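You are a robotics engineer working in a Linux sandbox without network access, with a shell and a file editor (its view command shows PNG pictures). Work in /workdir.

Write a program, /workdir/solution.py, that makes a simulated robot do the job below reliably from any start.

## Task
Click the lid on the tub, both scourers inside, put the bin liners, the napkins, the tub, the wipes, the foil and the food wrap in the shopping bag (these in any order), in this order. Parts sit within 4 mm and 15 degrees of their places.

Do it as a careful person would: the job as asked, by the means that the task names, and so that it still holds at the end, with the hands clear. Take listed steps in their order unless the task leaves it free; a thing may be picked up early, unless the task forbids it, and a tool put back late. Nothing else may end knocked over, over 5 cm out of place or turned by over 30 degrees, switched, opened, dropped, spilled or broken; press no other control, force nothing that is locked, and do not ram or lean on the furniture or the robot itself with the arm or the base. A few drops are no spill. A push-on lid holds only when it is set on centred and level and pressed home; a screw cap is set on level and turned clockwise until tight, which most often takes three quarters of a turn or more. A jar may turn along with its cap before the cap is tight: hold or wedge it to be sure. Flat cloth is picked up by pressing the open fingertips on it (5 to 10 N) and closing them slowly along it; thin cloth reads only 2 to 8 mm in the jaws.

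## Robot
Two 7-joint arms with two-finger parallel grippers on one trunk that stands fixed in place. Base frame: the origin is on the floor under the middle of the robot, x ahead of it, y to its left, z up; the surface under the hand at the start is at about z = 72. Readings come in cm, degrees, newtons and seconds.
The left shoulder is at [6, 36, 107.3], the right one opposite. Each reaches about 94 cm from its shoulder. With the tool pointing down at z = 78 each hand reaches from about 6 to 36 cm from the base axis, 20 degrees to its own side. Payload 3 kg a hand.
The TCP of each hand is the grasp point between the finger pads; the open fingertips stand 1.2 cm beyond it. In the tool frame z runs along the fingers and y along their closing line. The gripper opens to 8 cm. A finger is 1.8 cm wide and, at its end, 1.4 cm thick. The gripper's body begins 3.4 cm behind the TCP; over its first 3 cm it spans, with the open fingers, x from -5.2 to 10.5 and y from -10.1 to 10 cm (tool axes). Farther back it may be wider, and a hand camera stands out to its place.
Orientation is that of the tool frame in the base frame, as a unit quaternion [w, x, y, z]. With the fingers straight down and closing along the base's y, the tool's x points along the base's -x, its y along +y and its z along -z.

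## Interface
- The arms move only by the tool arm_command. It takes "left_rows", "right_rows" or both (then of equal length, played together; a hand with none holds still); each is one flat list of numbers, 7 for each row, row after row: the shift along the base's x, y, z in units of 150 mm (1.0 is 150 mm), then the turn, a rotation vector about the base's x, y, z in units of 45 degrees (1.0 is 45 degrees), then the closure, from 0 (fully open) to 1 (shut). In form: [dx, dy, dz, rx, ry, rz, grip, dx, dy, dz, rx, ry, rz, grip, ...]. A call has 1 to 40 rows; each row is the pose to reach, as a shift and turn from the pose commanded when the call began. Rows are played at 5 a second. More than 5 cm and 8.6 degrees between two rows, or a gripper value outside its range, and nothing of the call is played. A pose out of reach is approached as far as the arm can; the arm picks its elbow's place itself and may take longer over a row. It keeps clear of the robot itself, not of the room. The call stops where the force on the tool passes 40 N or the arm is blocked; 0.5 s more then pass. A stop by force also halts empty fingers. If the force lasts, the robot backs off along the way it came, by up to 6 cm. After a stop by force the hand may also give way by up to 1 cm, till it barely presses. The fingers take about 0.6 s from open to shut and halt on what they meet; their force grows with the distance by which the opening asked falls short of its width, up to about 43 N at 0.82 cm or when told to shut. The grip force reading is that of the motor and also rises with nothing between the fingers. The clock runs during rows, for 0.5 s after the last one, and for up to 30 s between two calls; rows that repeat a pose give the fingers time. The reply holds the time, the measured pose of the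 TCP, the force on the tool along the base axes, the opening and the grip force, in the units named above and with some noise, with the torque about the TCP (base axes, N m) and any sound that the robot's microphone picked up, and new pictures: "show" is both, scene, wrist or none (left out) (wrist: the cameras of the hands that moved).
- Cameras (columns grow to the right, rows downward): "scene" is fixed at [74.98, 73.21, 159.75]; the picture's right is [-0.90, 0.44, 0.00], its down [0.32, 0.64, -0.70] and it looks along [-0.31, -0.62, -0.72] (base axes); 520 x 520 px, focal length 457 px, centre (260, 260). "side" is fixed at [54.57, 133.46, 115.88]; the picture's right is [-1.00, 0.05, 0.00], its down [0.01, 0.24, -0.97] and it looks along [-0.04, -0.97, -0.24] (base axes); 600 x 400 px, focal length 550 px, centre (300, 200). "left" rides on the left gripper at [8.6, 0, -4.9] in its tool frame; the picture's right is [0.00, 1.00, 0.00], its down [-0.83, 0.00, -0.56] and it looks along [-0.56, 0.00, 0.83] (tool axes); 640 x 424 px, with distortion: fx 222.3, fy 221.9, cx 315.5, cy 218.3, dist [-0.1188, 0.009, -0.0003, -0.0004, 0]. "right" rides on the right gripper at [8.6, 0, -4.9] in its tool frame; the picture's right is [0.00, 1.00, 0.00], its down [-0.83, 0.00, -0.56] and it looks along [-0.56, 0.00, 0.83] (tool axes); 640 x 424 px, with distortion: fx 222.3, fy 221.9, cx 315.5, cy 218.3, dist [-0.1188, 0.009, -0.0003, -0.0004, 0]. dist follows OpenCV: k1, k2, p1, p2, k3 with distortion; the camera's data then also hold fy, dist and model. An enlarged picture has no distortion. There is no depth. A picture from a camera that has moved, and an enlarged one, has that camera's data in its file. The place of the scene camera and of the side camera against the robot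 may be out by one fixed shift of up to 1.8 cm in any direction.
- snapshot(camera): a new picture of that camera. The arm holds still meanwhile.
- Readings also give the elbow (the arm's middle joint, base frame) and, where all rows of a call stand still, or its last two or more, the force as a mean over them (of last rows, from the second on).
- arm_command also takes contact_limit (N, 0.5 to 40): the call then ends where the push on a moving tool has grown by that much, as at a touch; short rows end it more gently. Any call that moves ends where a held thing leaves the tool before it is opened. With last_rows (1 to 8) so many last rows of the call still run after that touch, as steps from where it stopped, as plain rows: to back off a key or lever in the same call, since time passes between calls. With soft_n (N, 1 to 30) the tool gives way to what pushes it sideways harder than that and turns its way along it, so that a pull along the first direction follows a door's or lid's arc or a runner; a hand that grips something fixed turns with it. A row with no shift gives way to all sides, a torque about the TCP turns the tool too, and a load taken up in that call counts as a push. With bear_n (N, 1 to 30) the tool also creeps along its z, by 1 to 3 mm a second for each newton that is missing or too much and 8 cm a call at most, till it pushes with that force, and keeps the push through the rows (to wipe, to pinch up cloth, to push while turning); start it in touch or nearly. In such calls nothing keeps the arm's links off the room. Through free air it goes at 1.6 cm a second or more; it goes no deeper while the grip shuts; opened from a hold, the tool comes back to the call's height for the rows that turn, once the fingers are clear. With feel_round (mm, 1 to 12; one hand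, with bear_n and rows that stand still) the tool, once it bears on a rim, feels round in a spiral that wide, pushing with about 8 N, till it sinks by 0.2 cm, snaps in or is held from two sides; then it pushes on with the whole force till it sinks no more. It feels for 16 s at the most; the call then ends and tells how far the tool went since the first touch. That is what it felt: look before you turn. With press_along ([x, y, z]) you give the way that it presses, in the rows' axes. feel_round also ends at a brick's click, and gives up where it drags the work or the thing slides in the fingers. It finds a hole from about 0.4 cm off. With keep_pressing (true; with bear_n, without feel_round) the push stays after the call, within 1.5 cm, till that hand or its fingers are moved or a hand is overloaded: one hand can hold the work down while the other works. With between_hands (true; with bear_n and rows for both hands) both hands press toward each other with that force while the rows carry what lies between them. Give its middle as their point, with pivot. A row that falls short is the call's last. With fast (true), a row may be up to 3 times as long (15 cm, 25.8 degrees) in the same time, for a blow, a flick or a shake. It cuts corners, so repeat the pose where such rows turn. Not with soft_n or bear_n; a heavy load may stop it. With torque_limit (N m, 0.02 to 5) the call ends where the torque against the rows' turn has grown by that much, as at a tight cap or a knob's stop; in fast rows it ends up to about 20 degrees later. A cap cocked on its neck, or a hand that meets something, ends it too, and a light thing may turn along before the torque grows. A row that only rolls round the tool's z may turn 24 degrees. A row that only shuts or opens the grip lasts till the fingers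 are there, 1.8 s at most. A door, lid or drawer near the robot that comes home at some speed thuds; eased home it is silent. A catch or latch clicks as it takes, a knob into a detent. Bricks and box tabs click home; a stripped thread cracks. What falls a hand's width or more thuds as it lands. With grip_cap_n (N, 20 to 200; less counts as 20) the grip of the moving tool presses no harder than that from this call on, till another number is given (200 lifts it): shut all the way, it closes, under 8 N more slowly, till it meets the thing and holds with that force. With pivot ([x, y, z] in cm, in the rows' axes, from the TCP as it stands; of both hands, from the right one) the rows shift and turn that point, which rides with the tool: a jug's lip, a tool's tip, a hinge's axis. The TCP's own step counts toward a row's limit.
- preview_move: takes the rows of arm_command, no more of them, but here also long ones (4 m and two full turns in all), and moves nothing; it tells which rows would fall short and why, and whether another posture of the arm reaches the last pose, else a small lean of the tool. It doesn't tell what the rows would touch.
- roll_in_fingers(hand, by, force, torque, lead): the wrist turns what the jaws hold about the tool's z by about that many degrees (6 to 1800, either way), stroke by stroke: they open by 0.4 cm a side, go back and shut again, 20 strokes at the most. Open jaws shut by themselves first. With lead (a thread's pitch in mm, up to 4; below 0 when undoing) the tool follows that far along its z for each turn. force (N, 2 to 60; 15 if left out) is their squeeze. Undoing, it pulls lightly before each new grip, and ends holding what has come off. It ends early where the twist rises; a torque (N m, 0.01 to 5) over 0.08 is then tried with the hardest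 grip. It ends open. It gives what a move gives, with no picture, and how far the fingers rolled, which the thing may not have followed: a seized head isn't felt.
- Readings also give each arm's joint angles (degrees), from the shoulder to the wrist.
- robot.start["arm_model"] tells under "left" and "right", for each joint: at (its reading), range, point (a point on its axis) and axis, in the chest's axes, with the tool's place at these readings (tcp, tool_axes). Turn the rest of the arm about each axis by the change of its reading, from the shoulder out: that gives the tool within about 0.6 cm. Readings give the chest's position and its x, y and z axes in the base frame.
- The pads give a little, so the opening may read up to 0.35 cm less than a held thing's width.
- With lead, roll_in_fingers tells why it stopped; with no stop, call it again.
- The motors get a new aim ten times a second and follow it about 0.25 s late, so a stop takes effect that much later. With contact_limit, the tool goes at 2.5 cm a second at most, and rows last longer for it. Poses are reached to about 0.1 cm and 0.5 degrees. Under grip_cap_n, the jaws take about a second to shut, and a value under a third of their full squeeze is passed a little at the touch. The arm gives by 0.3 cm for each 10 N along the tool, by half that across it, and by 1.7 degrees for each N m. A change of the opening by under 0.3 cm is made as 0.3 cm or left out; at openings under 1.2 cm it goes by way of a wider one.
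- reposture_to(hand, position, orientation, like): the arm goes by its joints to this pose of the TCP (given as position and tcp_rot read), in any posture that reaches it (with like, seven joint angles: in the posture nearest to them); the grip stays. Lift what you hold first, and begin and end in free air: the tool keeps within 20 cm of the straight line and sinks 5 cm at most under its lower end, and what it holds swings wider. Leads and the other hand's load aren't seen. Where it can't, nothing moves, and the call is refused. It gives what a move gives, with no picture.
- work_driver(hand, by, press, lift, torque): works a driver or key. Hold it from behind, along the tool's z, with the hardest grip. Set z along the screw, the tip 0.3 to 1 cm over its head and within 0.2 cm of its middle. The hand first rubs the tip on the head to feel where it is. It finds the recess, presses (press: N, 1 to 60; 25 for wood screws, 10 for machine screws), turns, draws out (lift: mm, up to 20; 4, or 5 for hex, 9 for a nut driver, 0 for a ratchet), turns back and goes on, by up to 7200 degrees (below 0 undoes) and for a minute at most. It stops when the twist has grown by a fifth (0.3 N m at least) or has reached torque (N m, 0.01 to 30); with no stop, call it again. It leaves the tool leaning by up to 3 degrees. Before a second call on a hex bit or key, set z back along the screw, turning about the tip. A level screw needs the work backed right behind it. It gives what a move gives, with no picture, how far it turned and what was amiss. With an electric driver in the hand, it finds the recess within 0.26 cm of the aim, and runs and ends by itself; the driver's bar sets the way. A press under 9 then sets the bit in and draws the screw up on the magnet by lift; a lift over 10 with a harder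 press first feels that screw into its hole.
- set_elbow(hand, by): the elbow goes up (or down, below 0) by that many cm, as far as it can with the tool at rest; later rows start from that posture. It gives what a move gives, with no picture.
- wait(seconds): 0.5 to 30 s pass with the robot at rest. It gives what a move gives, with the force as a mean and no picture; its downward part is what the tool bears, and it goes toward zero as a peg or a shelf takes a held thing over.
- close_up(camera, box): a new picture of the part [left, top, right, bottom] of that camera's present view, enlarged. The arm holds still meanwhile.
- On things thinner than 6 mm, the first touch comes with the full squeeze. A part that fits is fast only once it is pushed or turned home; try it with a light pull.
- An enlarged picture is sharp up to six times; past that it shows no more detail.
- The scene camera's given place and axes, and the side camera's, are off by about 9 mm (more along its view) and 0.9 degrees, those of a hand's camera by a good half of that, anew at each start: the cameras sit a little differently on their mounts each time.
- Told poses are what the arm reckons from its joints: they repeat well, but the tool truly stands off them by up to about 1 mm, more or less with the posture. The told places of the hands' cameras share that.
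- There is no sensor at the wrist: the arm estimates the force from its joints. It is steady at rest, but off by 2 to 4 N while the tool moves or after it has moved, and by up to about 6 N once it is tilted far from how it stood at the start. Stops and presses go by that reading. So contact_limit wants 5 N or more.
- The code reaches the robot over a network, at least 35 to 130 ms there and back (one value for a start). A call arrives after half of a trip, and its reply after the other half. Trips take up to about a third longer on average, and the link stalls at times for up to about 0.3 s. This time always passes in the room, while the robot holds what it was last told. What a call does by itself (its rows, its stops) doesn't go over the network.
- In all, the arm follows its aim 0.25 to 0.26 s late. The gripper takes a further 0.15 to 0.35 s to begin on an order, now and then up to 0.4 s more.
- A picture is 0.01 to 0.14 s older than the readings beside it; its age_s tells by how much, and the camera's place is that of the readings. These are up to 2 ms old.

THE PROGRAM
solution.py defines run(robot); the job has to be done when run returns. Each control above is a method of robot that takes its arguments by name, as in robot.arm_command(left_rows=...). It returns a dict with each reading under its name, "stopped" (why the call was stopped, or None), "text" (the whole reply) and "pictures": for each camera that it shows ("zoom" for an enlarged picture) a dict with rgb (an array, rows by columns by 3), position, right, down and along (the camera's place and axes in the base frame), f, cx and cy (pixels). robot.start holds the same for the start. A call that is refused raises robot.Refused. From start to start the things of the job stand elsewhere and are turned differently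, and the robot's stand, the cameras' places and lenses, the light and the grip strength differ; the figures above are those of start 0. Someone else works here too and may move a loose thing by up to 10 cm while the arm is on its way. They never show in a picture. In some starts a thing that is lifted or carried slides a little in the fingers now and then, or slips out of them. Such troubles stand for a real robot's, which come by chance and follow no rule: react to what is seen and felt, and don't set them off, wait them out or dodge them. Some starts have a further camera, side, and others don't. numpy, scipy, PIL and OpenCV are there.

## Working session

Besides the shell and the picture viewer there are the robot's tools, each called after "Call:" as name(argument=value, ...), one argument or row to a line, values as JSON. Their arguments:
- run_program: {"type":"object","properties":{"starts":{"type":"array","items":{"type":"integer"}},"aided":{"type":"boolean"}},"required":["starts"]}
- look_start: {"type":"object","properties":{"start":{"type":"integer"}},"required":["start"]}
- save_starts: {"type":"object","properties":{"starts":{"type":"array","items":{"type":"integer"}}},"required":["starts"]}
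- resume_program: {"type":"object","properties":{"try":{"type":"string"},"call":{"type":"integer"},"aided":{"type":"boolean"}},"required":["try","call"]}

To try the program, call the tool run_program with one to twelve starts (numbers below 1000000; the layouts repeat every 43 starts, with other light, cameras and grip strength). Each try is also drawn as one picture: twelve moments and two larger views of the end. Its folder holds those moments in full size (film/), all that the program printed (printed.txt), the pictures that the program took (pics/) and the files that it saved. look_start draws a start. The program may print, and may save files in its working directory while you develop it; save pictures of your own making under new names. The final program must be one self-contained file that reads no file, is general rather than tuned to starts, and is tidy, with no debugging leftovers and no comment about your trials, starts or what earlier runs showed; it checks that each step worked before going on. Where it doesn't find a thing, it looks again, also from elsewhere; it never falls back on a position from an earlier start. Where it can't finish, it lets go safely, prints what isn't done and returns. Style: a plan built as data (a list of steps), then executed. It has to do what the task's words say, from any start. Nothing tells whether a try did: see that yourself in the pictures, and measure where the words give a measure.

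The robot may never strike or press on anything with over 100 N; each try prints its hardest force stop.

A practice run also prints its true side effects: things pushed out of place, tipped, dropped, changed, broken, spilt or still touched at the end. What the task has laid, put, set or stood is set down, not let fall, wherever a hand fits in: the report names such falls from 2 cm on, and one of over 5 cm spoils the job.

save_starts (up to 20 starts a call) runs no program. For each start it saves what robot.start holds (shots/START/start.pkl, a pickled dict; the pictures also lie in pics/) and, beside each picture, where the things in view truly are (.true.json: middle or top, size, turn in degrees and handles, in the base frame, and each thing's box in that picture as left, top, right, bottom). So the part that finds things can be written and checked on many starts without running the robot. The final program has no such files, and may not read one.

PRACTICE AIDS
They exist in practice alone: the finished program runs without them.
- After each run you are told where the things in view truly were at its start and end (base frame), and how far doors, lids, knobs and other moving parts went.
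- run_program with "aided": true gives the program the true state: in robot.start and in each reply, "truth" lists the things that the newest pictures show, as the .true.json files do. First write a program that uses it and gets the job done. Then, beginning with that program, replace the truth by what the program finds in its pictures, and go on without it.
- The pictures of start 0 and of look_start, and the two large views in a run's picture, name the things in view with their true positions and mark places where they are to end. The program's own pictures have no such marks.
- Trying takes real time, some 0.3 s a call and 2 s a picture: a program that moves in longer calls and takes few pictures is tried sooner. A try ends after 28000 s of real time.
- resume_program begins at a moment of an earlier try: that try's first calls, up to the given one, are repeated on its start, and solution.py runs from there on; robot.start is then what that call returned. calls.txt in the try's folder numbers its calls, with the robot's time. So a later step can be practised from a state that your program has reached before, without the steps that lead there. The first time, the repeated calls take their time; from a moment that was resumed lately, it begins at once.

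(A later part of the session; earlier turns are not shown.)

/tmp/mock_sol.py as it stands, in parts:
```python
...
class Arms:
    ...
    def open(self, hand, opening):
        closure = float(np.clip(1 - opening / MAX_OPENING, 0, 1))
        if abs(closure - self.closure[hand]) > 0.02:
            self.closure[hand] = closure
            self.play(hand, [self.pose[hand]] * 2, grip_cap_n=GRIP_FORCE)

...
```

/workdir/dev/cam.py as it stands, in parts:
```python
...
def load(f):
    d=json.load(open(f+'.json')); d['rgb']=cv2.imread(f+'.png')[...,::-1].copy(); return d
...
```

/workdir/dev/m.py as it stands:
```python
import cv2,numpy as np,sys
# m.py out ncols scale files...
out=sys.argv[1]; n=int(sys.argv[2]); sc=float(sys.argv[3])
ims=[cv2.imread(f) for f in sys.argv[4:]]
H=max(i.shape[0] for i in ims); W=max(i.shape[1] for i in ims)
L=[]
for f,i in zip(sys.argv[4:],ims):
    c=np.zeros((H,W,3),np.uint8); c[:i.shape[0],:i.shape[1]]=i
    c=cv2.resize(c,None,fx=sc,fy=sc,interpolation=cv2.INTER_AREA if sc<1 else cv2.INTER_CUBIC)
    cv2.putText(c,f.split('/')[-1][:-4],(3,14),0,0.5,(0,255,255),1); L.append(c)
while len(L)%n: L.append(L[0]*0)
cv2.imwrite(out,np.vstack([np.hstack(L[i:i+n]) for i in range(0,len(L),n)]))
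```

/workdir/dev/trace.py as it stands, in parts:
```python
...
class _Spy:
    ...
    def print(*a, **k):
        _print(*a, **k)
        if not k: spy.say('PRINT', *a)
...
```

```bash
cd /workdir && tail -24 runs/038_start2/log.txt | cut -c1-100; grep -h " w 5\.[0-9]* ff [12]" runs/033_start2/log.txt | awk '{print $1,$(NF-2),$NF}' | tr '\n' ';' | cut -c1-1500
```

```text
#127 t=156.2 shot 14 left
#128 t=158.2 l 6 [68.89, 35.69, 75.59] F [-0.9, 0.2, 1.2] w 8.02 ff 0.0 
#129 t=160.6 l 4 [68.89, 35.7, 75.59] F [-0.9, 0.1, 1.2] w 5.81 ff 19.7 
#130 t=162.0 l 4 [68.84, 35.66, 80.59] F [-1.0, -0.1, -1.1] w 5.81 ff 19.3 
#131 t=163.2 l 3 [68.89, 35.78, 82.82] F [-1.1, 0.3, -1.0] w 5.81 ff 19.5 
#132 t=164.6 l 4 [64.93, 38.68, 84.62] F [0.9, 0.3, -1.4] w 5.81 ff 20.0 
#133 t=166.4 l 6 [69.69, 35.84, 78.55] F [-0.4, 2.3, 0.7] w 5.81 ff 19.3 
#134 t=167.4 l 2 [69.73, 35.92, 77.26] F [-1.0, -1.1, 0.7] w 5.81 ff 19.4 
#135 t=168.8 l 2 [69.72, 35.92, 77.26] F [-1.0, -1.0, 1.3] w 6.99 ff 0.0 
#136 t=170.4 l 4 [69.67, 35.96, 80.68] F [-0.2, 1.4, -1.1] w 6.99 ff 0.1 
#137 t=171.8 l 2 [69.66, 35.92, 80.66] F [-0.8, 1.6, -0.3] w 8.02 ff 0.0 
#138 t=171.8 shot 15 left
#139 t=173.9 l 6 [70.54, 36.27, 75.44] F [-0.6, 1.2, 1.5] w 8.02 ff 0.1 
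#140 t=176.7 l 4 [70.53, 36.27, 75.46] F [-0.4, 1.3, 1.4] w 5.78 ff 20.0 
#141 t=178.2 l 4 [70.5, 36.31, 80.65] F [-1.3, 1.4, -1.6] w 5.78 ff 18.7 
#142 t=179.5 l 3 [70.47, 36.31, 82.8] F [-1.2, 1.0, -3.3] w 5.78 ff 19.7 
#143 t=180.9 l 4 [66.51, 39.29, 84.6] F [1.0, -1.5, -2.3] w 5.78 ff 19.6 
#144 t=182.6 l 5 [69.73, 35.89, 78.58] F [-1.8, 1.1, -0.1] w 5.78 ff 19.5 
#145 t=183.6 l 2 [69.67, 35.9, 77.17] F [0.2, 1.9, -0.1] w 5.78 ff 19.7 
#146 t=187.4 l 2 [69.68, 35.89, 77.16] F [0.4, 1.9, 0.0] w 6.95 ff 0.1 
#147 t=188.8 l 4 [69.7, 35.95, 80.63] F [-1.5, 1.2, -1.0] w 6.95 ff 0.0 
#148 t=190.2 l 2 [69.7, 35.93, 80.62] F [-1.5, 1.4, -1.0] w 7.94 ff 0.1 
#149 t=190.2 shot 16 left
#149 t=190.2 PRINT STUCK 5
#15 5.36 17.5;#16 5.36 17.6;#18 5.36 17.7;#21 5.36 17.9;#22 5.78 23.5;#23 20.1 8};#34 5.81 19.1;#37 5.81 19.5;#38 5.81 19.2;#50 5.81 20.1;#51 5.81 19.4;#52 5.81 19.0;#53 5.81 19.6;#54 5.81 19.1;#55 5.81 19.6;#60 5.81 19.4;#61 5.81 19.4;#62 5.81 20.0;#63 5.81 19.7;#64 5.81 19.5;#65 5.81 19.7;#70 5.81 19.6;#71 5.81 20.0;#72 5.81 19.5;#73 5.81 19.8;#74 5.81 19.3;#75 5.81 19.6;#80 5.81 19.7;#81 5.81 19.5;#82 5.81 19.0;#83 5.81 19.6;#84 5.81 19.6;#85 5.81 19.1;#90 5.81 19.5;#91 5.81 19.8;#92 5.81 19.7;#93 5.81 19.4;#94 5.81 19.8;#95 5.81 19.3;#100 5.81 19.3;#101 5.81 19.8;#102 5.81 19.7;#103 5.81 19.0;#104 5.81 19.6;#105 5.81 19.3;#110 5.81 19.5;#111 5.81 19.8;#112 5.81 19.9;#113 5.81 19.3;#114 5.81 19.7;#115 5.81 19.2;#120 5.81 19.8;#121 5.81 19.7;#122 5.81 19.1;#123 5.81 19.7;#124 5.81 20.0;#125 5.81 19.0;#130 5.81 18.9;#131 5.81 19.8;#132 5.81 19.3;#133 5.81 19.3;#134 5.81 19.0;#135 5.81 19.5;#140 5.78 19.3;#141 5.78 19.1;#142 5.78 18.9;#143 5.78 20.1;#144 5.78 19.1;#145 5.78 20.4;
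```

```bash
cd /workdir && sed -n "/=== put_in_bag \['wipes/,\$p" runs/029_start11/log.txt | cut -c1-130 | tail -14; python3 - <<'E'
import pickle
S=pickle.load(open('/workdir/runs/029_start11/shots.pkl','rb'))
for s in S[-2:]: print([(t['name'],t['centre']) for t in s['truth']])
E
python3 dev/m.py /tmp/a.png 3 0.66 $(for s in 11 12 1 ; do ls runs/029_start$s/pics/*.png | tail -2; done)
```

```text
#317 t=407.9 r 6 [69.83, -49.75, 97.96] F [0.4, 0.3, -0.9] w 4.87 ff 3.8 
#318 t=410.9 r 12 [41.15, -15.18, 98.01] F [0.5, 0.3, -1.3] w 4.87 ff 4.2 
#319 t=410.9 shot 41 right
#320 t=410.9 placement 0.0s wipes right c0.5 [ 41.1 -15.1  83.3] y48 p0 r0 o6.6 -1.2 step[0. 0.]
#321 t=411.9 r 1 [41.07, -15.11, 97.97] F [0.9, -0.5, -0.2] w 4.87 ff 3.8 
#322 t=414.2 r 8 [41.13, -15.06, 84.62] F [1.3, 1.3, 0.2] w 4.87 ff 3.8 
#323 t=416.2 r 6 [41.13, -15.1, 83.36] F [1.7, -0.3, -0.9] w 4.87 ff 3.7 {'contact_limit': 8}
#324 t=417.6 r 2 [41.12, -15.1, 83.36] F [1.0, 0.4, 0.3] w 6.55 ff 0.1 
#325 t=418.8 r 3 [41.08, -15.05, 85.36] F [0.5, -0.1, -0.7] w 6.55 ff 0.1 
#326 t=419.6 r 1 [41.07, -15.11, 86.34] F [0.9, 1.3, -0.4] w 6.55 ff 0.1 
#327 t=421.2 r 5 [41.05, -15.13, 98.05] F [0.3, 0.0, -0.1] w 6.55 ff 0.0 
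#328 t=421.2 shot 42 right
#328 t=421.2 ===== withdraw []
#329 t=424.6 r 13 [32.01, -47.97, 134.0] F [1.6, 0.2, 0.4] w 6.55 ff 0.1 
[]
[]
```

View /tmp/a.png

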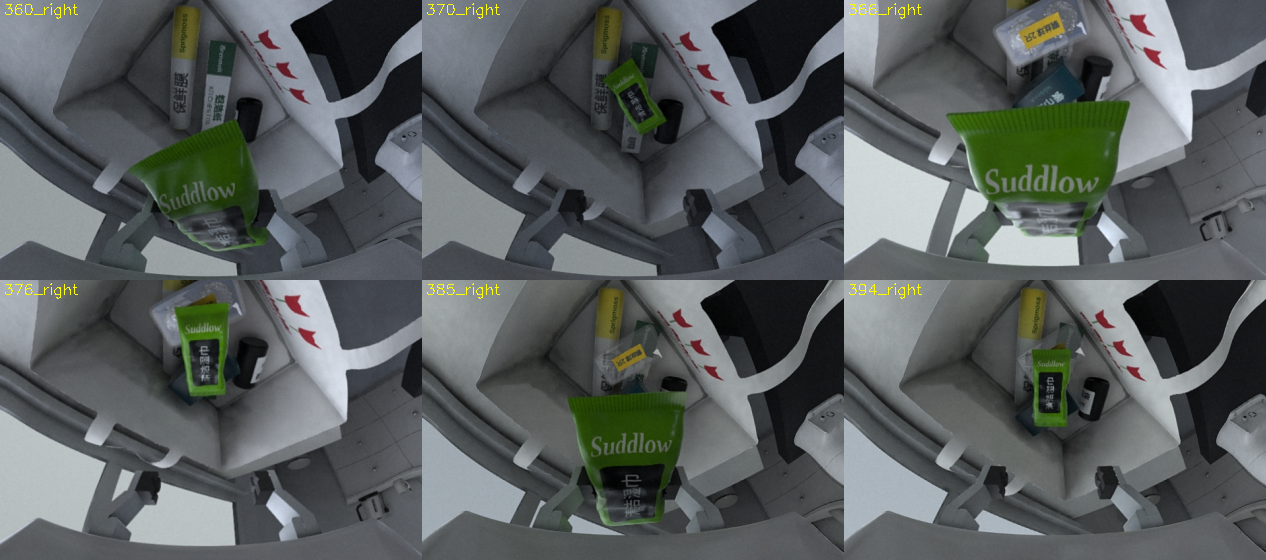

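```bash
cd /workdir; ls; ls src dev; wc -l src/*.py dev/*.py; cat src/a_geometry.py src/b_world.py
```

```text
__pycache__
dev
pics
runs
shots
solution.py
src
start0
dev:
aided_eyes.py
base0.py
build.sh
cam.py
dbg.py
e1.py
e2.py
e3.py
e4.py
e5.py
e6.py
e7.py
ed.py
feas.py
m.py
mock.py
mocksum.sh
mont.py
pack.py
pack2.py
trace.py
truths.py
x1.py
x2.py
x3.py
x4.py
x5.py
x6.py
xa.sh
xv.sh

src:
a_geometry.py
b_world.py
c_planner.py
d_arms.py
f_job.py
  203 src/a_geometry.py
   94 src/b_world.py
  390 src/c_planner.py
  131 src/d_arms.py
  361 src/f_job.py
   54 dev/aided_eyes.py
   55 dev/base0.py
   15 dev/cam.py
   10 dev/dbg.py
   18 dev/e1.py
   14 dev/e2.py
   24 dev/e3.py
   20 dev/e4.py
   35 dev/e5.py
   13 dev/e6.py
   43 dev/e7.py
    5 dev/ed.py
   51 dev/feas.py
   12 dev/m.py
   28 dev/mock.py
   11 dev/mont.py
   28 dev/pack.py
   23 dev/pack2.py
   58 dev/trace.py
   18 dev/truths.py
   30 dev/x1.py
   39 dev/x2.py
   17 dev/x3.py
   72 dev/x4.py
   23 dev/x5.py
   41 dev/x6.py
 1936 total
"""Close the scourer tub and pack the shopping bag.

Lengths are in cm, angles in degrees, forces in N, all in the robot's base frame.
"""
import heapq
import re
from dataclasses import dataclass, field, replace
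from functools import lru_cache
from itertools import count, islice, product

import cv2
import numpy as np
from scipy import ndimage
from scipy.optimize import least_squares
from scipy.spatial.transform import Rotation

# --------------------------------------------------------------------------- shapes

TABLE_Z = 72.0
UP = np.array([0.0, 0.0, 1.0])


def vec(*values):
    return np.array(values, float)


def unit(v):
    return v / np.linalg.norm(v)


def about(axis, degrees):
    """Rotation matrix about axis 0, 1 or 2."""
    c, s = np.cos(np.radians(degrees)), np.sin(np.radians(degrees))
    i, j = (axis + 1) % 3, (axis + 2) % 3
    m = np.eye(3)
    m[i, i], m[i, j], m[j, i], m[j, j] = c, -s, s, c
    return m


def heading(yaw):
    return about(2, yaw)[:, 0]


def bearing(v):
    return np.degrees(np.arctan2(v[1], v[0]))


def nearest_turn(angle, to, period=360.0):
    return (angle - to + period / 2) % period - period / 2 + to


@lru_cache(maxsize=None)
def shell(xs, ys, zs, spacing):
    """Points on the surface of the box that spans the three ranges."""
    axes = [np.linspace(a, b, int(np.ceil(abs(b - a) / spacing)) + 1) for a, b in (xs, ys, zs)]
    points = np.array(list(product(*axes)))
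    return points[((points == [xs[0], ys[0], zs[0]]) | (points == [xs[1], ys[1], zs[1]])).any(1)]


@dataclass(frozen=True, eq=False)
class Solid:
    """An upright box, or a roll lying along its length; yaw is the heading of the length."""
    centre: np.ndarray
    yaw: float
    size: np.ndarray
    roll: bool = False

    @property
    def bottom(self):
        return self.centre[2] - self.size[2] / 2

    @property
    def top(self):
        return self.centre[2] + self.size[2] / 2

    def shifted(self, by):
        return replace(self, centre=self.centre + by)

    def outer(self, points):
        return np.asarray(points, float) @ about(2, self.yaw).T + self.centre

    def inner(self, points):
        return (np.asarray(points, float) - self.centre) @ about(2, self.yaw)

    def surface(self, spacing=2.5):
        half = self.size / 2
        points = shell(*zip(-half, half), spacing).copy()
        if self.roll:
            points[:, 1:] *= half[1] / np.maximum(np.hypot(*points[:, 1:].T), half[1])[:, None]
        return self.outer(points)

    def distance(self, points):
        """Signed distance from each point to the surface."""
        q = np.abs(self.inner(points))
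        if self.roll:
            q = np.stack([q[..., 0], np.hypot(q[..., 1], q[..., 2])], -1) - self.size[:2] / 2
        else:
            q = q - self.size / 2
        return np.linalg.norm(np.maximum(q, 0), axis=-1) + np.minimum(q.max(-1), 0)

    def height_at(self, points):
        """Height of the upper side under each point; 0 beside the solid."""
        q = np.abs(self.inner(points))
        half = self.size / 2
        rise = np.sqrt(np.maximum(half[1] ** 2 - q[:, 1] ** 2, 0)) if self.roll else half[2]
        return np.where((q[:, :2] < half[:2]).all(1), self.centre[2] + rise, 0.0)


def gap(points, solids):
    """Least distance from the points to any of the solids, counted up to 5 cm."""
    low, high = points.min(0) - 5.0, points.max(0) + 5.0
    near = [s for s in solids
            if np.linalg.norm(s.centre - s.centre.clip(low, high)) < np.linalg.norm(s.size) / 2]
    return min([5.0] + [solid.distance(points).min() for solid in near])


# --------------------------------------------------------------------------- the hand

FINGERS_DOWN = np.diag([-1.0, 1.0, -1.0])
MAX_OPENING = 8.0
FINGERTIP = 1.2
CAMERA_AT = vec(8.6, 0.0, -4.9)
HAND_BODY = np.vstack([
    shell((-2.0, 2.0), (-10.1, 10.1), (-6.0, -3.4), 2.1),
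    shell((-2.8, 2.8), (-10.1, 10.1), (-11.0, -6.5), 2.9),
    shell((-5.2, -3.0), (-1.8, 1.8), (-9.0, -5.0), 2.2),
    shell((7.3, 10.5), (-1.3, 1.3), (-8.0, -4.3), 2.0),
    shell((-2.8, 2.8), (-9.0, 9.0), (-15.0, -12.0), 3.0),
    shell((-4.0, 4.0), (-4.0, 4.0), (-24.0, -15.0), 4.0)])
FINGER = np.array([(x, y, z)
                   for z, ys in ((1.2, (0, 0.7, 1.45)), (0.4, (0, 1.45)), (-0.45, (0, 1.45)),
                                 (-1.3, (1.0, 2.0)), (-2.1, (1.2, 2.55)), (-3.4, (1.2, 2.55)))
                   for y in ys for x in (-0.9, 0.9)])
SHOULDERS = {'left': vec(6.0, 36.0, 107.3), 'right': vec(6.0, -36.0, 107.3)}
WRIST_MIDDLE = {'left': -45.0, 'right': 45.0}


@dataclass(frozen=True, eq=False)
class Pose:
    """A pose of the TCP. Pitch leans the hand about its closing line and raises the camera."""
    at: np.ndarray
    yaw: float
    pitch: float = 0.0
    roll: float = 0.0

    @property
    def axes(self):
        return about(2, self.yaw) @ about(0, self.roll) @ about(1, self.pitch) @ FINGERS_DOWN

    def shifted(self, by):
        return replace(self, at=self.at + by)

    def raised(self, by):
        """The pose lifted square to its closing line."""
        return self.shifted(by * (about(2, self.yaw) @ about(0, self.roll))[:, 2])

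    def level_with(self, z):
        return replace(self, at=vec(self.at[0], self.at[1], z))

    def towards(self, other, t):
        return Pose(*(a + t * (b - a) for a, b in zip(vars(self).values(), vars(other).values())))

    def away_from(self, other):
        """Distance and turn between two poses."""
        turn = vec(self.yaw - other.yaw, self.pitch - other.pitch, self.roll - other.roll)
        return np.linalg.norm(self.at - other.at), np.linalg.norm(turn)

    def is_near(self, other, distance, turn):
        return all(np.less(self.away_from(other), (distance, turn)))

    def fingers(self, opening):
        finger = FINGER + [0, opening / 2, 0]
        return np.vstack([finger, finger * [1, -1, 1]]) @ self.axes.T + self.at

    def wrist(self, hand):
        """Centre of the wrist, and the way from the shoulder to it across the tool."""
        along = self.axes[:, 2]
        flange = self.at - 21.0 * along
        out = flange - SHOULDERS[hand]
        out = unit(out - along * (out @ along))
        return flange - 8.8 * out, out

    def body(self, hand):
        centre, out = self.wrist(hand)
        along = self.axes[:, 2]
        housing = centre + np.array(list(product((-5, 0, 5), (-5, 0, 5), (4.5,)))) @ [
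            out, np.cross(along, out), along]
        return np.vstack([HAND_BODY @ self.axes.T + self.at, housing])

    def twist(self, hand):
        """How far the last joint is turned from the middle of its range."""
        out, axes = self.wrist(hand)[1], self.axes
        return nearest_turn(np.degrees(np.arctan2(-out @ axes[:, 1], -out @ axes[:, 0])) - WRIST_MIDDLE[hand], 0)

    def wound(self, hand):
        """The same pose, with its yaw counted the way the last joint can turn."""
        yaw = bearing(self.at - SHOULDERS[hand]) + WRIST_MIDDLE[hand] + self.twist(hand)
        return replace(self, yaw=nearest_turn(self.yaw, yaw))

    def strain(self, hand):
        """0 for an easy pose, over 1 for one that the arm cannot take."""
        stretch = np.linalg.norm(self.wrist(hand)[0] - SHOULDERS[hand])
        return max(0.0, (stretch - 62.0) / 9.3, (26.0 - stretch) / 6.5, (abs(self.twist(hand)) - 120.0) / 34.0)


# --------------------------------------------------------------------------- the things

@dataclass(frozen=True)
class Kind:
    size: tuple
    depth: float            # how far under its top the TCP takes it
    roll: bool = False
    squeeze: float = None   # how far the jaws press into a soft thing
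    tilt: float = 0.0       # how far off level it is carried

    def at(self, x, y, yaw, bottom=TABLE_Z):
        return Solid(vec(x, y, bottom + self.size[2] / 2), yaw, vec(*self.size), self.roll)


KINDS = {
    'tub': Kind((10.8, 5.8, 2.1), 0.5),
    'lid': Kind((10.8, 5.8, 2.9), 0.7),
    'closed tub': Kind((10.8, 5.8, 4.4), 0.9, tilt=5.0),
    'first scourer': Kind((4.2, 4.2, 3.4), 0.8),
    'second scourer': Kind((4.2, 4.2, 3.4), 0.8),
    'bin liners': Kind((8.5, 5.2, 5.2), 2.0, roll=True),
    'napkins': Kind((11.0, 5.6, 4.2), 1.4, squeeze=1.2),
    'wipes': Kind((12.7, 5.9, 3.3), 1.3, squeeze=1.2),
    'foil': Kind((21.5, 4.2, 4.2), 0.9),
    'food wrap': Kind((21.0, 4.2, 4.2), 1.5, roll=True),
}
SCOURERS = ('first scourer', 'second scourer')
POCKET_OFFSET = 2.38        # of each pocket from the middle of the tub
LID_SEAT = 1.5              # height of the step that the lid clicks down to
BAG = Kind((22.0, 32.0, 18.0), 0.0)
BAG_FLOOR = 0.3
HANDLE_SIZE = vec(13.6, 14.4, 6.0)
TRAVEL_Z = 98.0


class Setback(Exception):
    """Something went wrong that another try may put right."""


@dataclass
class World:
    """What the robot believes about the table."""
    table: Solid = None
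    bag: Solid = None
    loose: dict = field(default_factory=dict)       # things on the table
    packed: dict = field(default_factory=dict)      # things in the bag, in the bag's frame
    seated: dict = field(default_factory=dict)      # scourers in the tub: -1 or 1, the end

    def from_bag(self, solid):
        return replace(solid, centre=self.bag.outer(solid.centre), yaw=solid.yaw + self.bag.yaw)

    def pack(self, name, solid):
        self.packed[name] = replace(solid, centre=self.bag.inner(solid.centre),
                                    yaw=solid.yaw - self.bag.yaw)

    def contents(self):
        return [self.from_bag(solid) for solid in self.packed.values()]

    def handles(self):
        """The room that the handles take when both hang outwards."""
        reach = (BAG.size[0] + HANDLE_SIZE[0]) / 2
        return [self.from_bag(Solid(vec(side * reach, 0, 7.5), 0.0, HANDLE_SIZE)) for side in (-1, 1)]

    def furniture(self):
        """The sill along the table's far edge and the window behind it, with a margin."""
        edge = self.table.size[0] / 2
        return [Solid(self.table.outer([edge + start + 20, 0, 0]), self.table.yaw, vec(40, 400, 2 * height))
                for start, height in ((-0.5, 5.7), (3.5, 150.0))]

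    def others(self, *names):
        return [solid for name, solid in self.loose.items() if name not in names]

    def obstacles(self, *names):
        return self.others(*names) + [replace(self.bag, size=self.bag.size + 0.6)] + self.furniture()

    def on_table(self, solid, margin):
        corners = self.table.inner(solid.surface(50.0))[:, :2]
        return (np.abs(corners) < self.table.size[:2] / 2 - margin).all()

    def room_in_bag(self, points):
        """Least distance from the points under the rim to the bag's walls."""
        inside = self.bag.inner(points[points[:, 2] < self.bag.top + 0.5])
        return (self.bag.size[:2] / 2 - 0.1 - np.abs(inside[:, :2])).min(initial=5.0)

    def rested_in_bag(self, solid):
        """The solid lowered onto what is in the bag, and how far its middle is from tipping."""
        under = solid.outer(solid.size * shell((-0.5, 0.5), (-0.5, 0.5), (0.0, 0.0), 0.06))
        heights = np.max([np.full(len(under), TABLE_Z + BAG_FLOOR)]
                         + [other.height_at(under) for other in self.contents()], axis=0)
        support = cv2.convexHull(under[heights > heights.max() - 0.35, :2].astype(np.float32))
        margin = cv2.pointPolygonTest(support, tuple(solid.centre[:2]), True)
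        return solid.shifted(UP * (heights.max() - solid.bottom)), margin
```

```bash
cd /workdir; cat src/c_planner.py
```

```text
# --------------------------------------------------------------------------- planning

@dataclass(frozen=True)
class Grip:
    """How the hand sits on a level thing: along it, over its middle, and leaning."""
    along: float
    rise: float
    pitch: float

    def offset(self, yaw, roll):
        return about(2, yaw) @ about(0, roll) @ vec(self.along, 0, self.rise)

    def pose(self, solid, yaw, roll=0.0):
        return Pose(solid.centre + self.offset(yaw, roll), yaw, self.pitch, roll)

    def held(self, solid, pose):
        """Where the solid is with the hand at that pose."""
        return replace(solid, centre=pose.at - self.offset(pose.yaw, pose.roll), yaw=pose.yaw)


@dataclass(frozen=True, eq=False)
class Goal:
    """A place for a thing; `beside` names the things that it is meant to touch there."""
    solid: Solid
    cost: float = 0.0
    in_bag: bool = False
    beside: tuple = ()


@dataclass(frozen=True, eq=False)
class Way:
    """Four poses that lead from the travel height down to a thing or its place."""
    cost: float
    hand: str
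    high: Pose
    hover: Pose
    near: Pose
    end: Pose
    opening: float
    grip: Grip = None
    goal: Goal = None

    @property
    def poses(self):
        return [self.high, self.hover, self.near, self.end]

    def tilted(self, by):
        high, hover, near, end, grip = (replace(part, pitch=part.pitch + by) for part in self.poses + [self.grip])
        return replace(self, high=high, hover=hover, near=near, end=end, grip=grip)


PITCHES = (0, 15, -15, 28, -28, 40, 50)
ROLLS = (0, 10, -10, 20, -20, 29, -29)
SIDESTEPS = [vec(0, 0, 0)] + [8.0 * heading(angle) for angle in range(0, 360, 45)]


def tightness(clearance):
    return 4.0 * max(0.0, 1.2 - clearance) ** 2 if clearance > 0.05 else np.inf


def effort(hand, poses):
    strain = max(pose.strain(hand) for pose in poses)
    return 2.0 * strain ** 6 if strain < 1.0 else np.inf


def cheapest_first(rough, work_out):
    """Yield work_out(option) by rising cost, given (lower bound of the cost, option) pairs."""
    order = count()
    heap = sorted((cost, next(order), False, option) for cost, option in rough if cost < np.inf)
    while heap:
        cost, _, done, option = heapq.heappop(heap)
        if done:
            yield cost, option
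            continue
        extra, result = work_out(option)
        if extra < np.inf:
            heapq.heappush(heap, (cost + extra, next(order), True, result))


def between(start, end, spacing=3.5, angle=15.0):
    distance, turn = start.away_from(end)
    steps = int(np.ceil(max(distance / spacing, turn / angle, 1.0)))
    return [start.towards(end, (i + 1) / steps) for i in range(steps)]


class Planner:
    """Chooses hands, grips and ways that stay clear of everything the world knows of."""

    def __init__(self, world, arms):
        self.world, self.arms = world, arms

    def detour(self, hand, pose):
        distance, turn = self.arms.pose[hand].away_from(pose.wound(hand))
        return 0.004 * distance + 0.002 * turn

    def swept(self, hand, poses, opening, load=None):
        """Points of the hand, and of the (grip, solid) that it holds, at all the poses."""
        points = [part for pose in poses for part in (pose.body(hand), pose.fingers(opening))]
        if load:
            points += [load[0].held(load[1], pose).surface() for pose in poses]
        return np.vstack(points)

    def brushing(self, points):
        """Cost of coming close to the handles, which give way."""
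        depth = 0.0
        for handle in self.world.handles():
            level = handle.inner(points[(points[:, 2] > handle.bottom) & (points[:, 2] < handle.top + 3)])
            depth = (handle.size[:2] / 2 + 1.0 - np.abs(level[:, :2])).min(1).max(initial=depth)
        return 0.5 * depth + 0.1 * depth ** 2

    def way_down(self, hand, end, opening, obstacles, load=None):
        """The best way from the travel height to a pose near the table."""
        def work_out(option):
            step, unwind = option
            near = end.raised(3.6)
            hover = replace(near, at=near.at + 3.6 * UP + step, yaw=near.yaw - unwind)
            high = hover.level_with(TRAVEL_Z)
            poses = [end, near] + between(near, hover) + between(hover, high)
            cost = effort(hand, poses)
            if cost < np.inf:
                points = self.swept(hand, poses[2:], opening, load)
                cost += tightness(gap(points, obstacles)) + self.brushing(
                    np.vstack([points, end.body(hand), near.body(hand)]))
            return cost, (high, hover, near, end)

        twist = end.twist(hand)
        unwinds = (0.0, 20 * np.sign(twist)) if abs(twist) > 135 else (0.0,)
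        rough = [(0.5 * step.any() + 0.04 * abs(unwind), (step, unwind)) for step in SIDESTEPS for unwind in unwinds]
        cost, poses = next(cheapest_first(rough, work_out), (np.inf, [end] * 4))
        return Way(cost, hand, *poses, opening)

    def way_on_table(self, hand, grip, solid, end, ignored):
        """The way to take a solid from the table or to set it down there."""
        obstacles = self.world.obstacles(*ignored)
        skew = 0.0 if solid.size[0] == solid.size[1] else np.radians(nearest_turn(end.yaw - solid.yaw, 0, 180))
        width = solid.size[1] / np.cos(skew) + 1.8 * np.tan(abs(skew))
        body, fingers = end.body(hand), end.fingers(width)
        over_table = (fingers[:, 2].min() - TABLE_Z - 0.12) / max(0.01, np.sin(np.radians(abs(end.roll))))
        slack = min(1.3, (MAX_OPENING - width) / 2, gap(fingers, obstacles) / 2 + 0.1, over_table)
        clearance = min(gap(body, obstacles), gap(body, [solid]) + 0.4, body[:, 2].min() - TABLE_Z)
        cost = tightness(clearance) + tightness(slack + 0.15)
        if cost == np.inf or slack < 0.25:
            return Way(np.inf, hand, *[end] * 4, width)
        way = self.way_down(hand, end, width + 2 * slack, obstacles, (grip, solid))
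        return replace(way, cost=way.cost + cost, grip=grip)

    def way_in_bag(self, hand, grip, solid, end):
        """The way to set a solid down in the bag: in through the middle, then aside."""
        opening = solid.size[1] + 0.7
        contents = self.world.contents()
        body, fingers = end.body(hand), end.fingers(opening)
        outline = np.vstack([body, fingers, solid.surface()])
        clearance = min(self.world.room_in_bag(outline), gap(body, contents + [solid]) + 0.2,
                        gap(fingers, contents) + 0.4, body[:, 2].min() - TABLE_Z - BAG_FLOOR)
        if clearance < 0.05:
            return Way(np.inf, hand, *[end] * 4, opening)
        inward = (self.world.bag.centre - solid.centre) * [1, 1, 0]
        step = max((inward * part for part in (0.0, 0.15, 0.3)),
                   key=lambda step: self.world.room_in_bag(outline + step))
        clear_of = max([solid.bottom] + [other.top for other in contents])
        near = end.shifted(UP * max(2.0, clear_of + 0.8 - solid.bottom))
        hover = near.shifted(step + UP)
        high = hover.level_with(TRAVEL_Z)
        cost = tightness(clearance) + effort(hand, [high, hover, end])
        return Way(cost, hand, high, hover, near, end, opening, grip)

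    def ways_to_put(self, name, hand, grip, goals):
        """Ways to set down the thing as it is held, the best first."""
        def work_out(option):
            goal, flip, roll = option
            end = grip.pose(goal.solid, goal.solid.yaw + flip, roll).wound(hand)
            if end.strain(hand) > 1.0:
                return np.inf, None
            if goal.in_bag:
                way = self.way_in_bag(hand, grip, goal.solid, end)
            else:
                way = self.way_on_table(hand, grip, goal.solid, end, (name,) + goal.beside)
            return way.cost + self.detour(hand, end), replace(way, goal=goal)

        rough = [(goal.cost + 0.01 * abs(roll), (goal, flip, roll))
                 for goal, flip in product(goals, (0, 180))
                 for roll in (ROLLS if goal.solid.roll and goal.in_bag else (0,))]
        return (replace(way, cost=cost) for cost, way in cheapest_first(rough, work_out))

    def ways_to_take(self, name, solid, goals=None, like=None):
        """Ways to take the thing, with the cost of going on to a goal; `like` keeps to a grip."""
        @lru_cache(maxsize=None)
        def onward(hand, grip):
            return next(self.ways_to_put(name, hand, grip, goals), None)

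        def work_out(option):
            hand, grip, yaw, roll, skew = option
            end = replace(grip.pose(solid, yaw, roll), yaw=yaw + skew).wound(hand)
            if end.strain(hand) > 1.0:
                return np.inf, None
            take = self.way_on_table(hand, grip, solid, end, (name,))
            cost = take.cost + self.detour(hand, end)
            if goals is None or cost == np.inf:
                return cost, take
            put = onward(hand, grip)
            return (cost + put.cost if put else np.inf), take

        ball = name in SCOURERS
        yaws = range(0, 360, 30) if ball else (solid.yaw, solid.yaw + 180)
        spare = max(solid.size[0] / 2 - 2.45, 0)
        shifts = [side * s for s in (1.2, 3.0, 5.0) if s <= spare for side in (1, -1)] + [0.0]
        rise = solid.size[2] / 2 - KINDS[name].depth
        rough = []
        for hand, shift, pitch, skew in product(SHOULDERS, shifts, PITCHES, (0,) if ball else (0, 24, -24)):
            grip = Grip(shift, rise + 0.3 * bool(skew), pitch)
            if like and (hand, grip) != (like.hand, like.grip):
                continue
            for yaw, roll in product(yaws, ROLLS if solid.roll else (0,)):
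                cost = 0.04 * abs(pitch) + 0.03 * abs(roll) + 0.3 * abs(shift) + 0.15 * abs(skew)
                rough.append((cost + 0.3 * (hand != self.arms.working), (hand, grip, yaw, roll, skew)))
        return cheapest_first(rough, work_out)

    def first_followable(self, ways, lead=()):
        """The first way that the arm can really follow; ways like a refused one are passed over."""
        refused = []
        for way in islice(ways, 60):
            if any(way.hand == other.hand and way.end.is_near(other.end, 8.0, 15.0) for other in refused):
                continue
            if self.arms.can_follow(way.hand, [*lead, *way.poses]):
                return way
            refused.append(way)
            if len(refused) == 6:
                break
        return None

    def transfer(self, name, goals, limit=np.inf, like=None):
        """The best way to take the thing such that it can go on to a goal, or None."""
        for cost, take in islice(self.ways_to_take(name, self.world.loose[name], goals, like), 12):
            if cost > (like.cost + 1.5 if like else limit):
                break
            if self.arms.can_follow(take.hand, take.poses) and self.first_followable(
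                    self.ways_to_put(name, take.hand, take.grip, goals), take.poses + [take.high]):
                return replace(take, cost=cost)
        return self.transfer(name, goals, limit) if like else None

    def placement(self, name, hand, grip, goals):
        return self.first_followable(self.ways_to_put(name, hand, grip, goals))

    def ways_straight_down(self, name, solid, hands, depth):
        """Upright ways onto the middle of the solid, the best first."""
        grip = Grip(0.0, solid.size[2] / 2 - depth, 0.0)
        ends = [(hand, grip.pose(solid, solid.yaw + flip).wound(hand)) for hand in hands for flip in (0, 180)]
        ways = [self.way_on_table(hand, grip, solid, end, (name,)) for hand, end in ends if end.strain(hand) < 1]
        return sorted((way for way in ways if way.cost < np.inf),
                      key=lambda way: way.cost + self.detour(way.hand, way.end))

    def bag_goals(self, solid, slot, anywhere=False):
        """Steady places in the bag near a slot (x, y, yaw, layer height) of the bag's frame."""
        x, y, yaw, height = slot
        xs, ys, turns = (0, 0.8, -0.8), (0, 0.8, -0.8), (0, 7, -7)
        places = [(x + dx, y + dy, yaw + turn) for dx, dy, turn in product(xs, ys, turns)]
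        if anywhere:
            places = product(np.arange(-4.5, 5, 1.5), np.arange(-9, 9.1, 1.5), range(0, 180, 15))
        goals = []
        for u, v, angle in places:
            there = self.world.from_bag(replace(solid, centre=vec(u, v, 0), yaw=angle))
            clearance = self.world.room_in_bag(there.surface(50.0))
            if clearance < 0.2:
                continue
            there, margin = self.world.rested_in_bag(there)
            over = max(0.0, there.bottom - TABLE_Z - BAG_FLOOR - height)
            off = np.hypot(u - x, v - y) + 0.1 * abs(nearest_turn(angle, yaw, 180) - yaw)
            cost = min(1.2 * off, 3.0) + over + tightness(margin / 1.6)
            if cost < np.inf and there.top < self.world.bag.top - 1:
                goals.append(Goal(there, cost, in_bag=True))
        return sorted(goals, key=lambda goal: goal.cost)[:60]

    def is_handy(self, name, solid, hand):
        """Whether that hand can come straight down on the solid with room to spare."""
        return any(way.cost < 1.5 and way.end.strain(hand) < 0.8
                   for way in self.ways_straight_down(name, solid, [hand], KINDS[name].depth))

    def free_spots(self, name, solid, hands):
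        """Places on the table, near where the solid is, that are handy for one of the hands."""
        def work_out(there):
            free = (self.world.on_table(there, 2.5)
                    and gap(there.surface(), self.world.obstacles(name)) > 2.5
                    and any(self.is_handy(name, there, hand) for hand in hands))
            return (0.0 if free else np.inf), there

        table = self.world.table
        xs, ys = (np.arange(-half + 6, half - 5, 4.0) for half in table.size[:2] / 2)
        rough = []
        for x, y, yaw in product(xs, ys, range(0, 180, 30)):
            there = replace(solid, centre=table.outer([x, y, solid.size[2] / 2]), yaw=yaw)
            rough.append((0.04 * np.linalg.norm((there.centre - solid.centre)[:2]), there))
        return [Goal(there, cost) for cost, there in islice(cheapest_first(rough, work_out), 80)]

    def shove(self, name):
        """A way down behind the thing, or into the tub's pockets, and a push that frees it."""
        solid = self.world.loose[name]
        firm = self.world.others(name) + self.world.furniture()
        yielding = [replace(self.world.bag, size=self.world.bag.size - 3.0)]

        def work_out(option):
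            hand, end, push = option
            body = end.body(hand)
            points = np.vstack([body, end.fingers(opening)])
            if body[:, 2].min() < TABLE_Z + 0.4 or gap(points, firm + yielding) < 0.1:
                return np.inf, None
            way = self.way_down(hand, end, opening, firm + yielding)
            cost = way.cost + 2.0 * max(0.0, 0.5 - gap(points, [self.world.bag]))
            cost += effort(hand, [end.shifted(push)])
            cost += tightness(gap(np.vstack([points + push, points + push + 6 * UP]), firm[-2:] + yielding))
            if cost == np.inf or not self.world.on_table(solid.shifted(push), 1.0):
                return np.inf, None
            return cost + onward(tuple(push)), (way, push)

        @lru_cache(maxsize=None)
        def onward(push):
            there = solid.shifted(push)
            crowding = max(0.0, 0.5 - gap(there.surface(1.5), self.world.others(name)))
            return 2.0 * crowding + next(self.ways_to_take(name, there), (np.inf,))[0]

        opening = 3.4 if name == 'tub' else min(4.8, solid.size[0] - 3.0)
        rough = []
        for hand, side, flip, lean, length in product(SHOULDERS, (90, -90), (0, 180), (0, 15, 25, 35),
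                                                      (4.0, 6.0, 8.5)):
            direction = heading(solid.yaw + side)
            behind = solid.size[1] / 2 + 1.2 - 0.022 * lean - 0.3 * solid.roll
            height = solid.size[2] * 0.85 if solid.roll else max(2.3, solid.size[2] * 0.6)
            if name == 'tub':
                behind, height = -0.022 * lean, 2.0
            at = solid.centre - behind * direction + UP * (height - solid.size[2] / 2)
            end = Pose(at, solid.yaw + side + flip, -lean if flip else lean).wound(hand)
            if end.strain(hand) < 1.0:
                rough.append((0.02 * lean + 0.15 * length, (hand, end, length * direction)))
        for _, (way, push) in islice(cheapest_first(rough, work_out), 8):
            if self.arms.can_follow(way.hand, way.poses + [way.end.shifted(push)]):
                return way, push
        return None

    def handle_arc(self):
        """A hand and the poses that swing the near handle from over the opening to outside."""
        arc = [(15, 100, 0), (15, 87, 0), (10, 93, 0.1), (4, 97.5, 0.3), (-2, 98, 0.5), (-7, 95, 0.75),
               (-10, 91, 1), (-11, 88, 1), (-9, 102, 1)]
        bag = self.world.bag
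        rough = []
        for hand, side, pitch, turned in product(SHOULDERS, (1, -1), (0, 20, -20), (False, True)):
            first = Pose(bag.centre, bag.yaw + 90 * side, pitch, 20 * side).wound(hand)
            last = replace(first, roll=0)
            if turned:
                last = replace(last, yaw=first.yaw - 90 * side, pitch=45)
            poses = [replace(first.towards(last, t),
                             at=bag.outer([x - bag.size[0] / 2, 0, z - bag.centre[2]]))
                     for x, z, t in arc]
            cost = effort(hand, poses) + 0.1 * abs(pitch) + turned + self.detour(hand, poses[0])
            rough.append((cost, (hand, poses)))
        options = cheapest_first(rough, lambda option: (0.0 if self.arms.can_follow(*option) else np.inf,
                                                        option))
        return next(options, (None, None))[1]

    def viewpoint(self, target, height, avoid=(), hands=tuple(SHOULDERS)):
        """A hand and a pose that look down at the target, away from earlier camera places."""
        rough = []
        for hand, back, yaw in product(hands, (0.15, 0.35, 0.6), range(0, 360, 30)):
            camera = vec(target[0], target[1], TABLE_Z + height) - back * height * heading(yaw)
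            pose = Pose(camera - about(2, yaw) @ FINGERS_DOWN @ CAMERA_AT, yaw).wound(hand)
            cost = effort(hand, [pose]) + back + 2 * self.detour(hand, pose)
            cost += 0.3 * (hand != self.arms.working)
            cost += sum(0.15 * max(0.0, 20.0 - np.linalg.norm(camera - other)) for other in avoid)
            rough.append((cost, (hand, pose, camera)))

        def work_out(option):
            hand, pose, camera = option
            cost = 0.0
            if self.world.table:
                cost += tightness(gap(pose.body(hand), self.world.furniture()) - 2.0)
            if self.world.bag and self.world.bag.distance(target) > 0:
                sight = camera + np.linspace(0, 0.9, 30)[:, None] * (target - camera)
                cost += 1.5 * max(0.0, 2.0 - gap(sight, [self.world.bag]))
                cost += 0.4 * max(0.0, 2.0 - gap(sight, self.world.handles()))
            return cost, (hand, pose)

        options = (option for _, option in islice(cheapest_first(rough, work_out), 8))
        return next(((hand, pose) for hand, pose in options if self.arms.can_follow(hand, [pose])), None)

    def is_clear(self, hand, start, end, load):
        """Whether the hand may go straight from one pose to the other."""
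        poses = between(start, end)
        points = self.swept(hand, poses, self.arms.width(hand), load and (load.grip, load.solid))
        return (effort(hand, poses) < np.inf and gap(points, self.world.obstacles()) > 1.0
                and gap(points, self.world.handles()) > 0.5)
```

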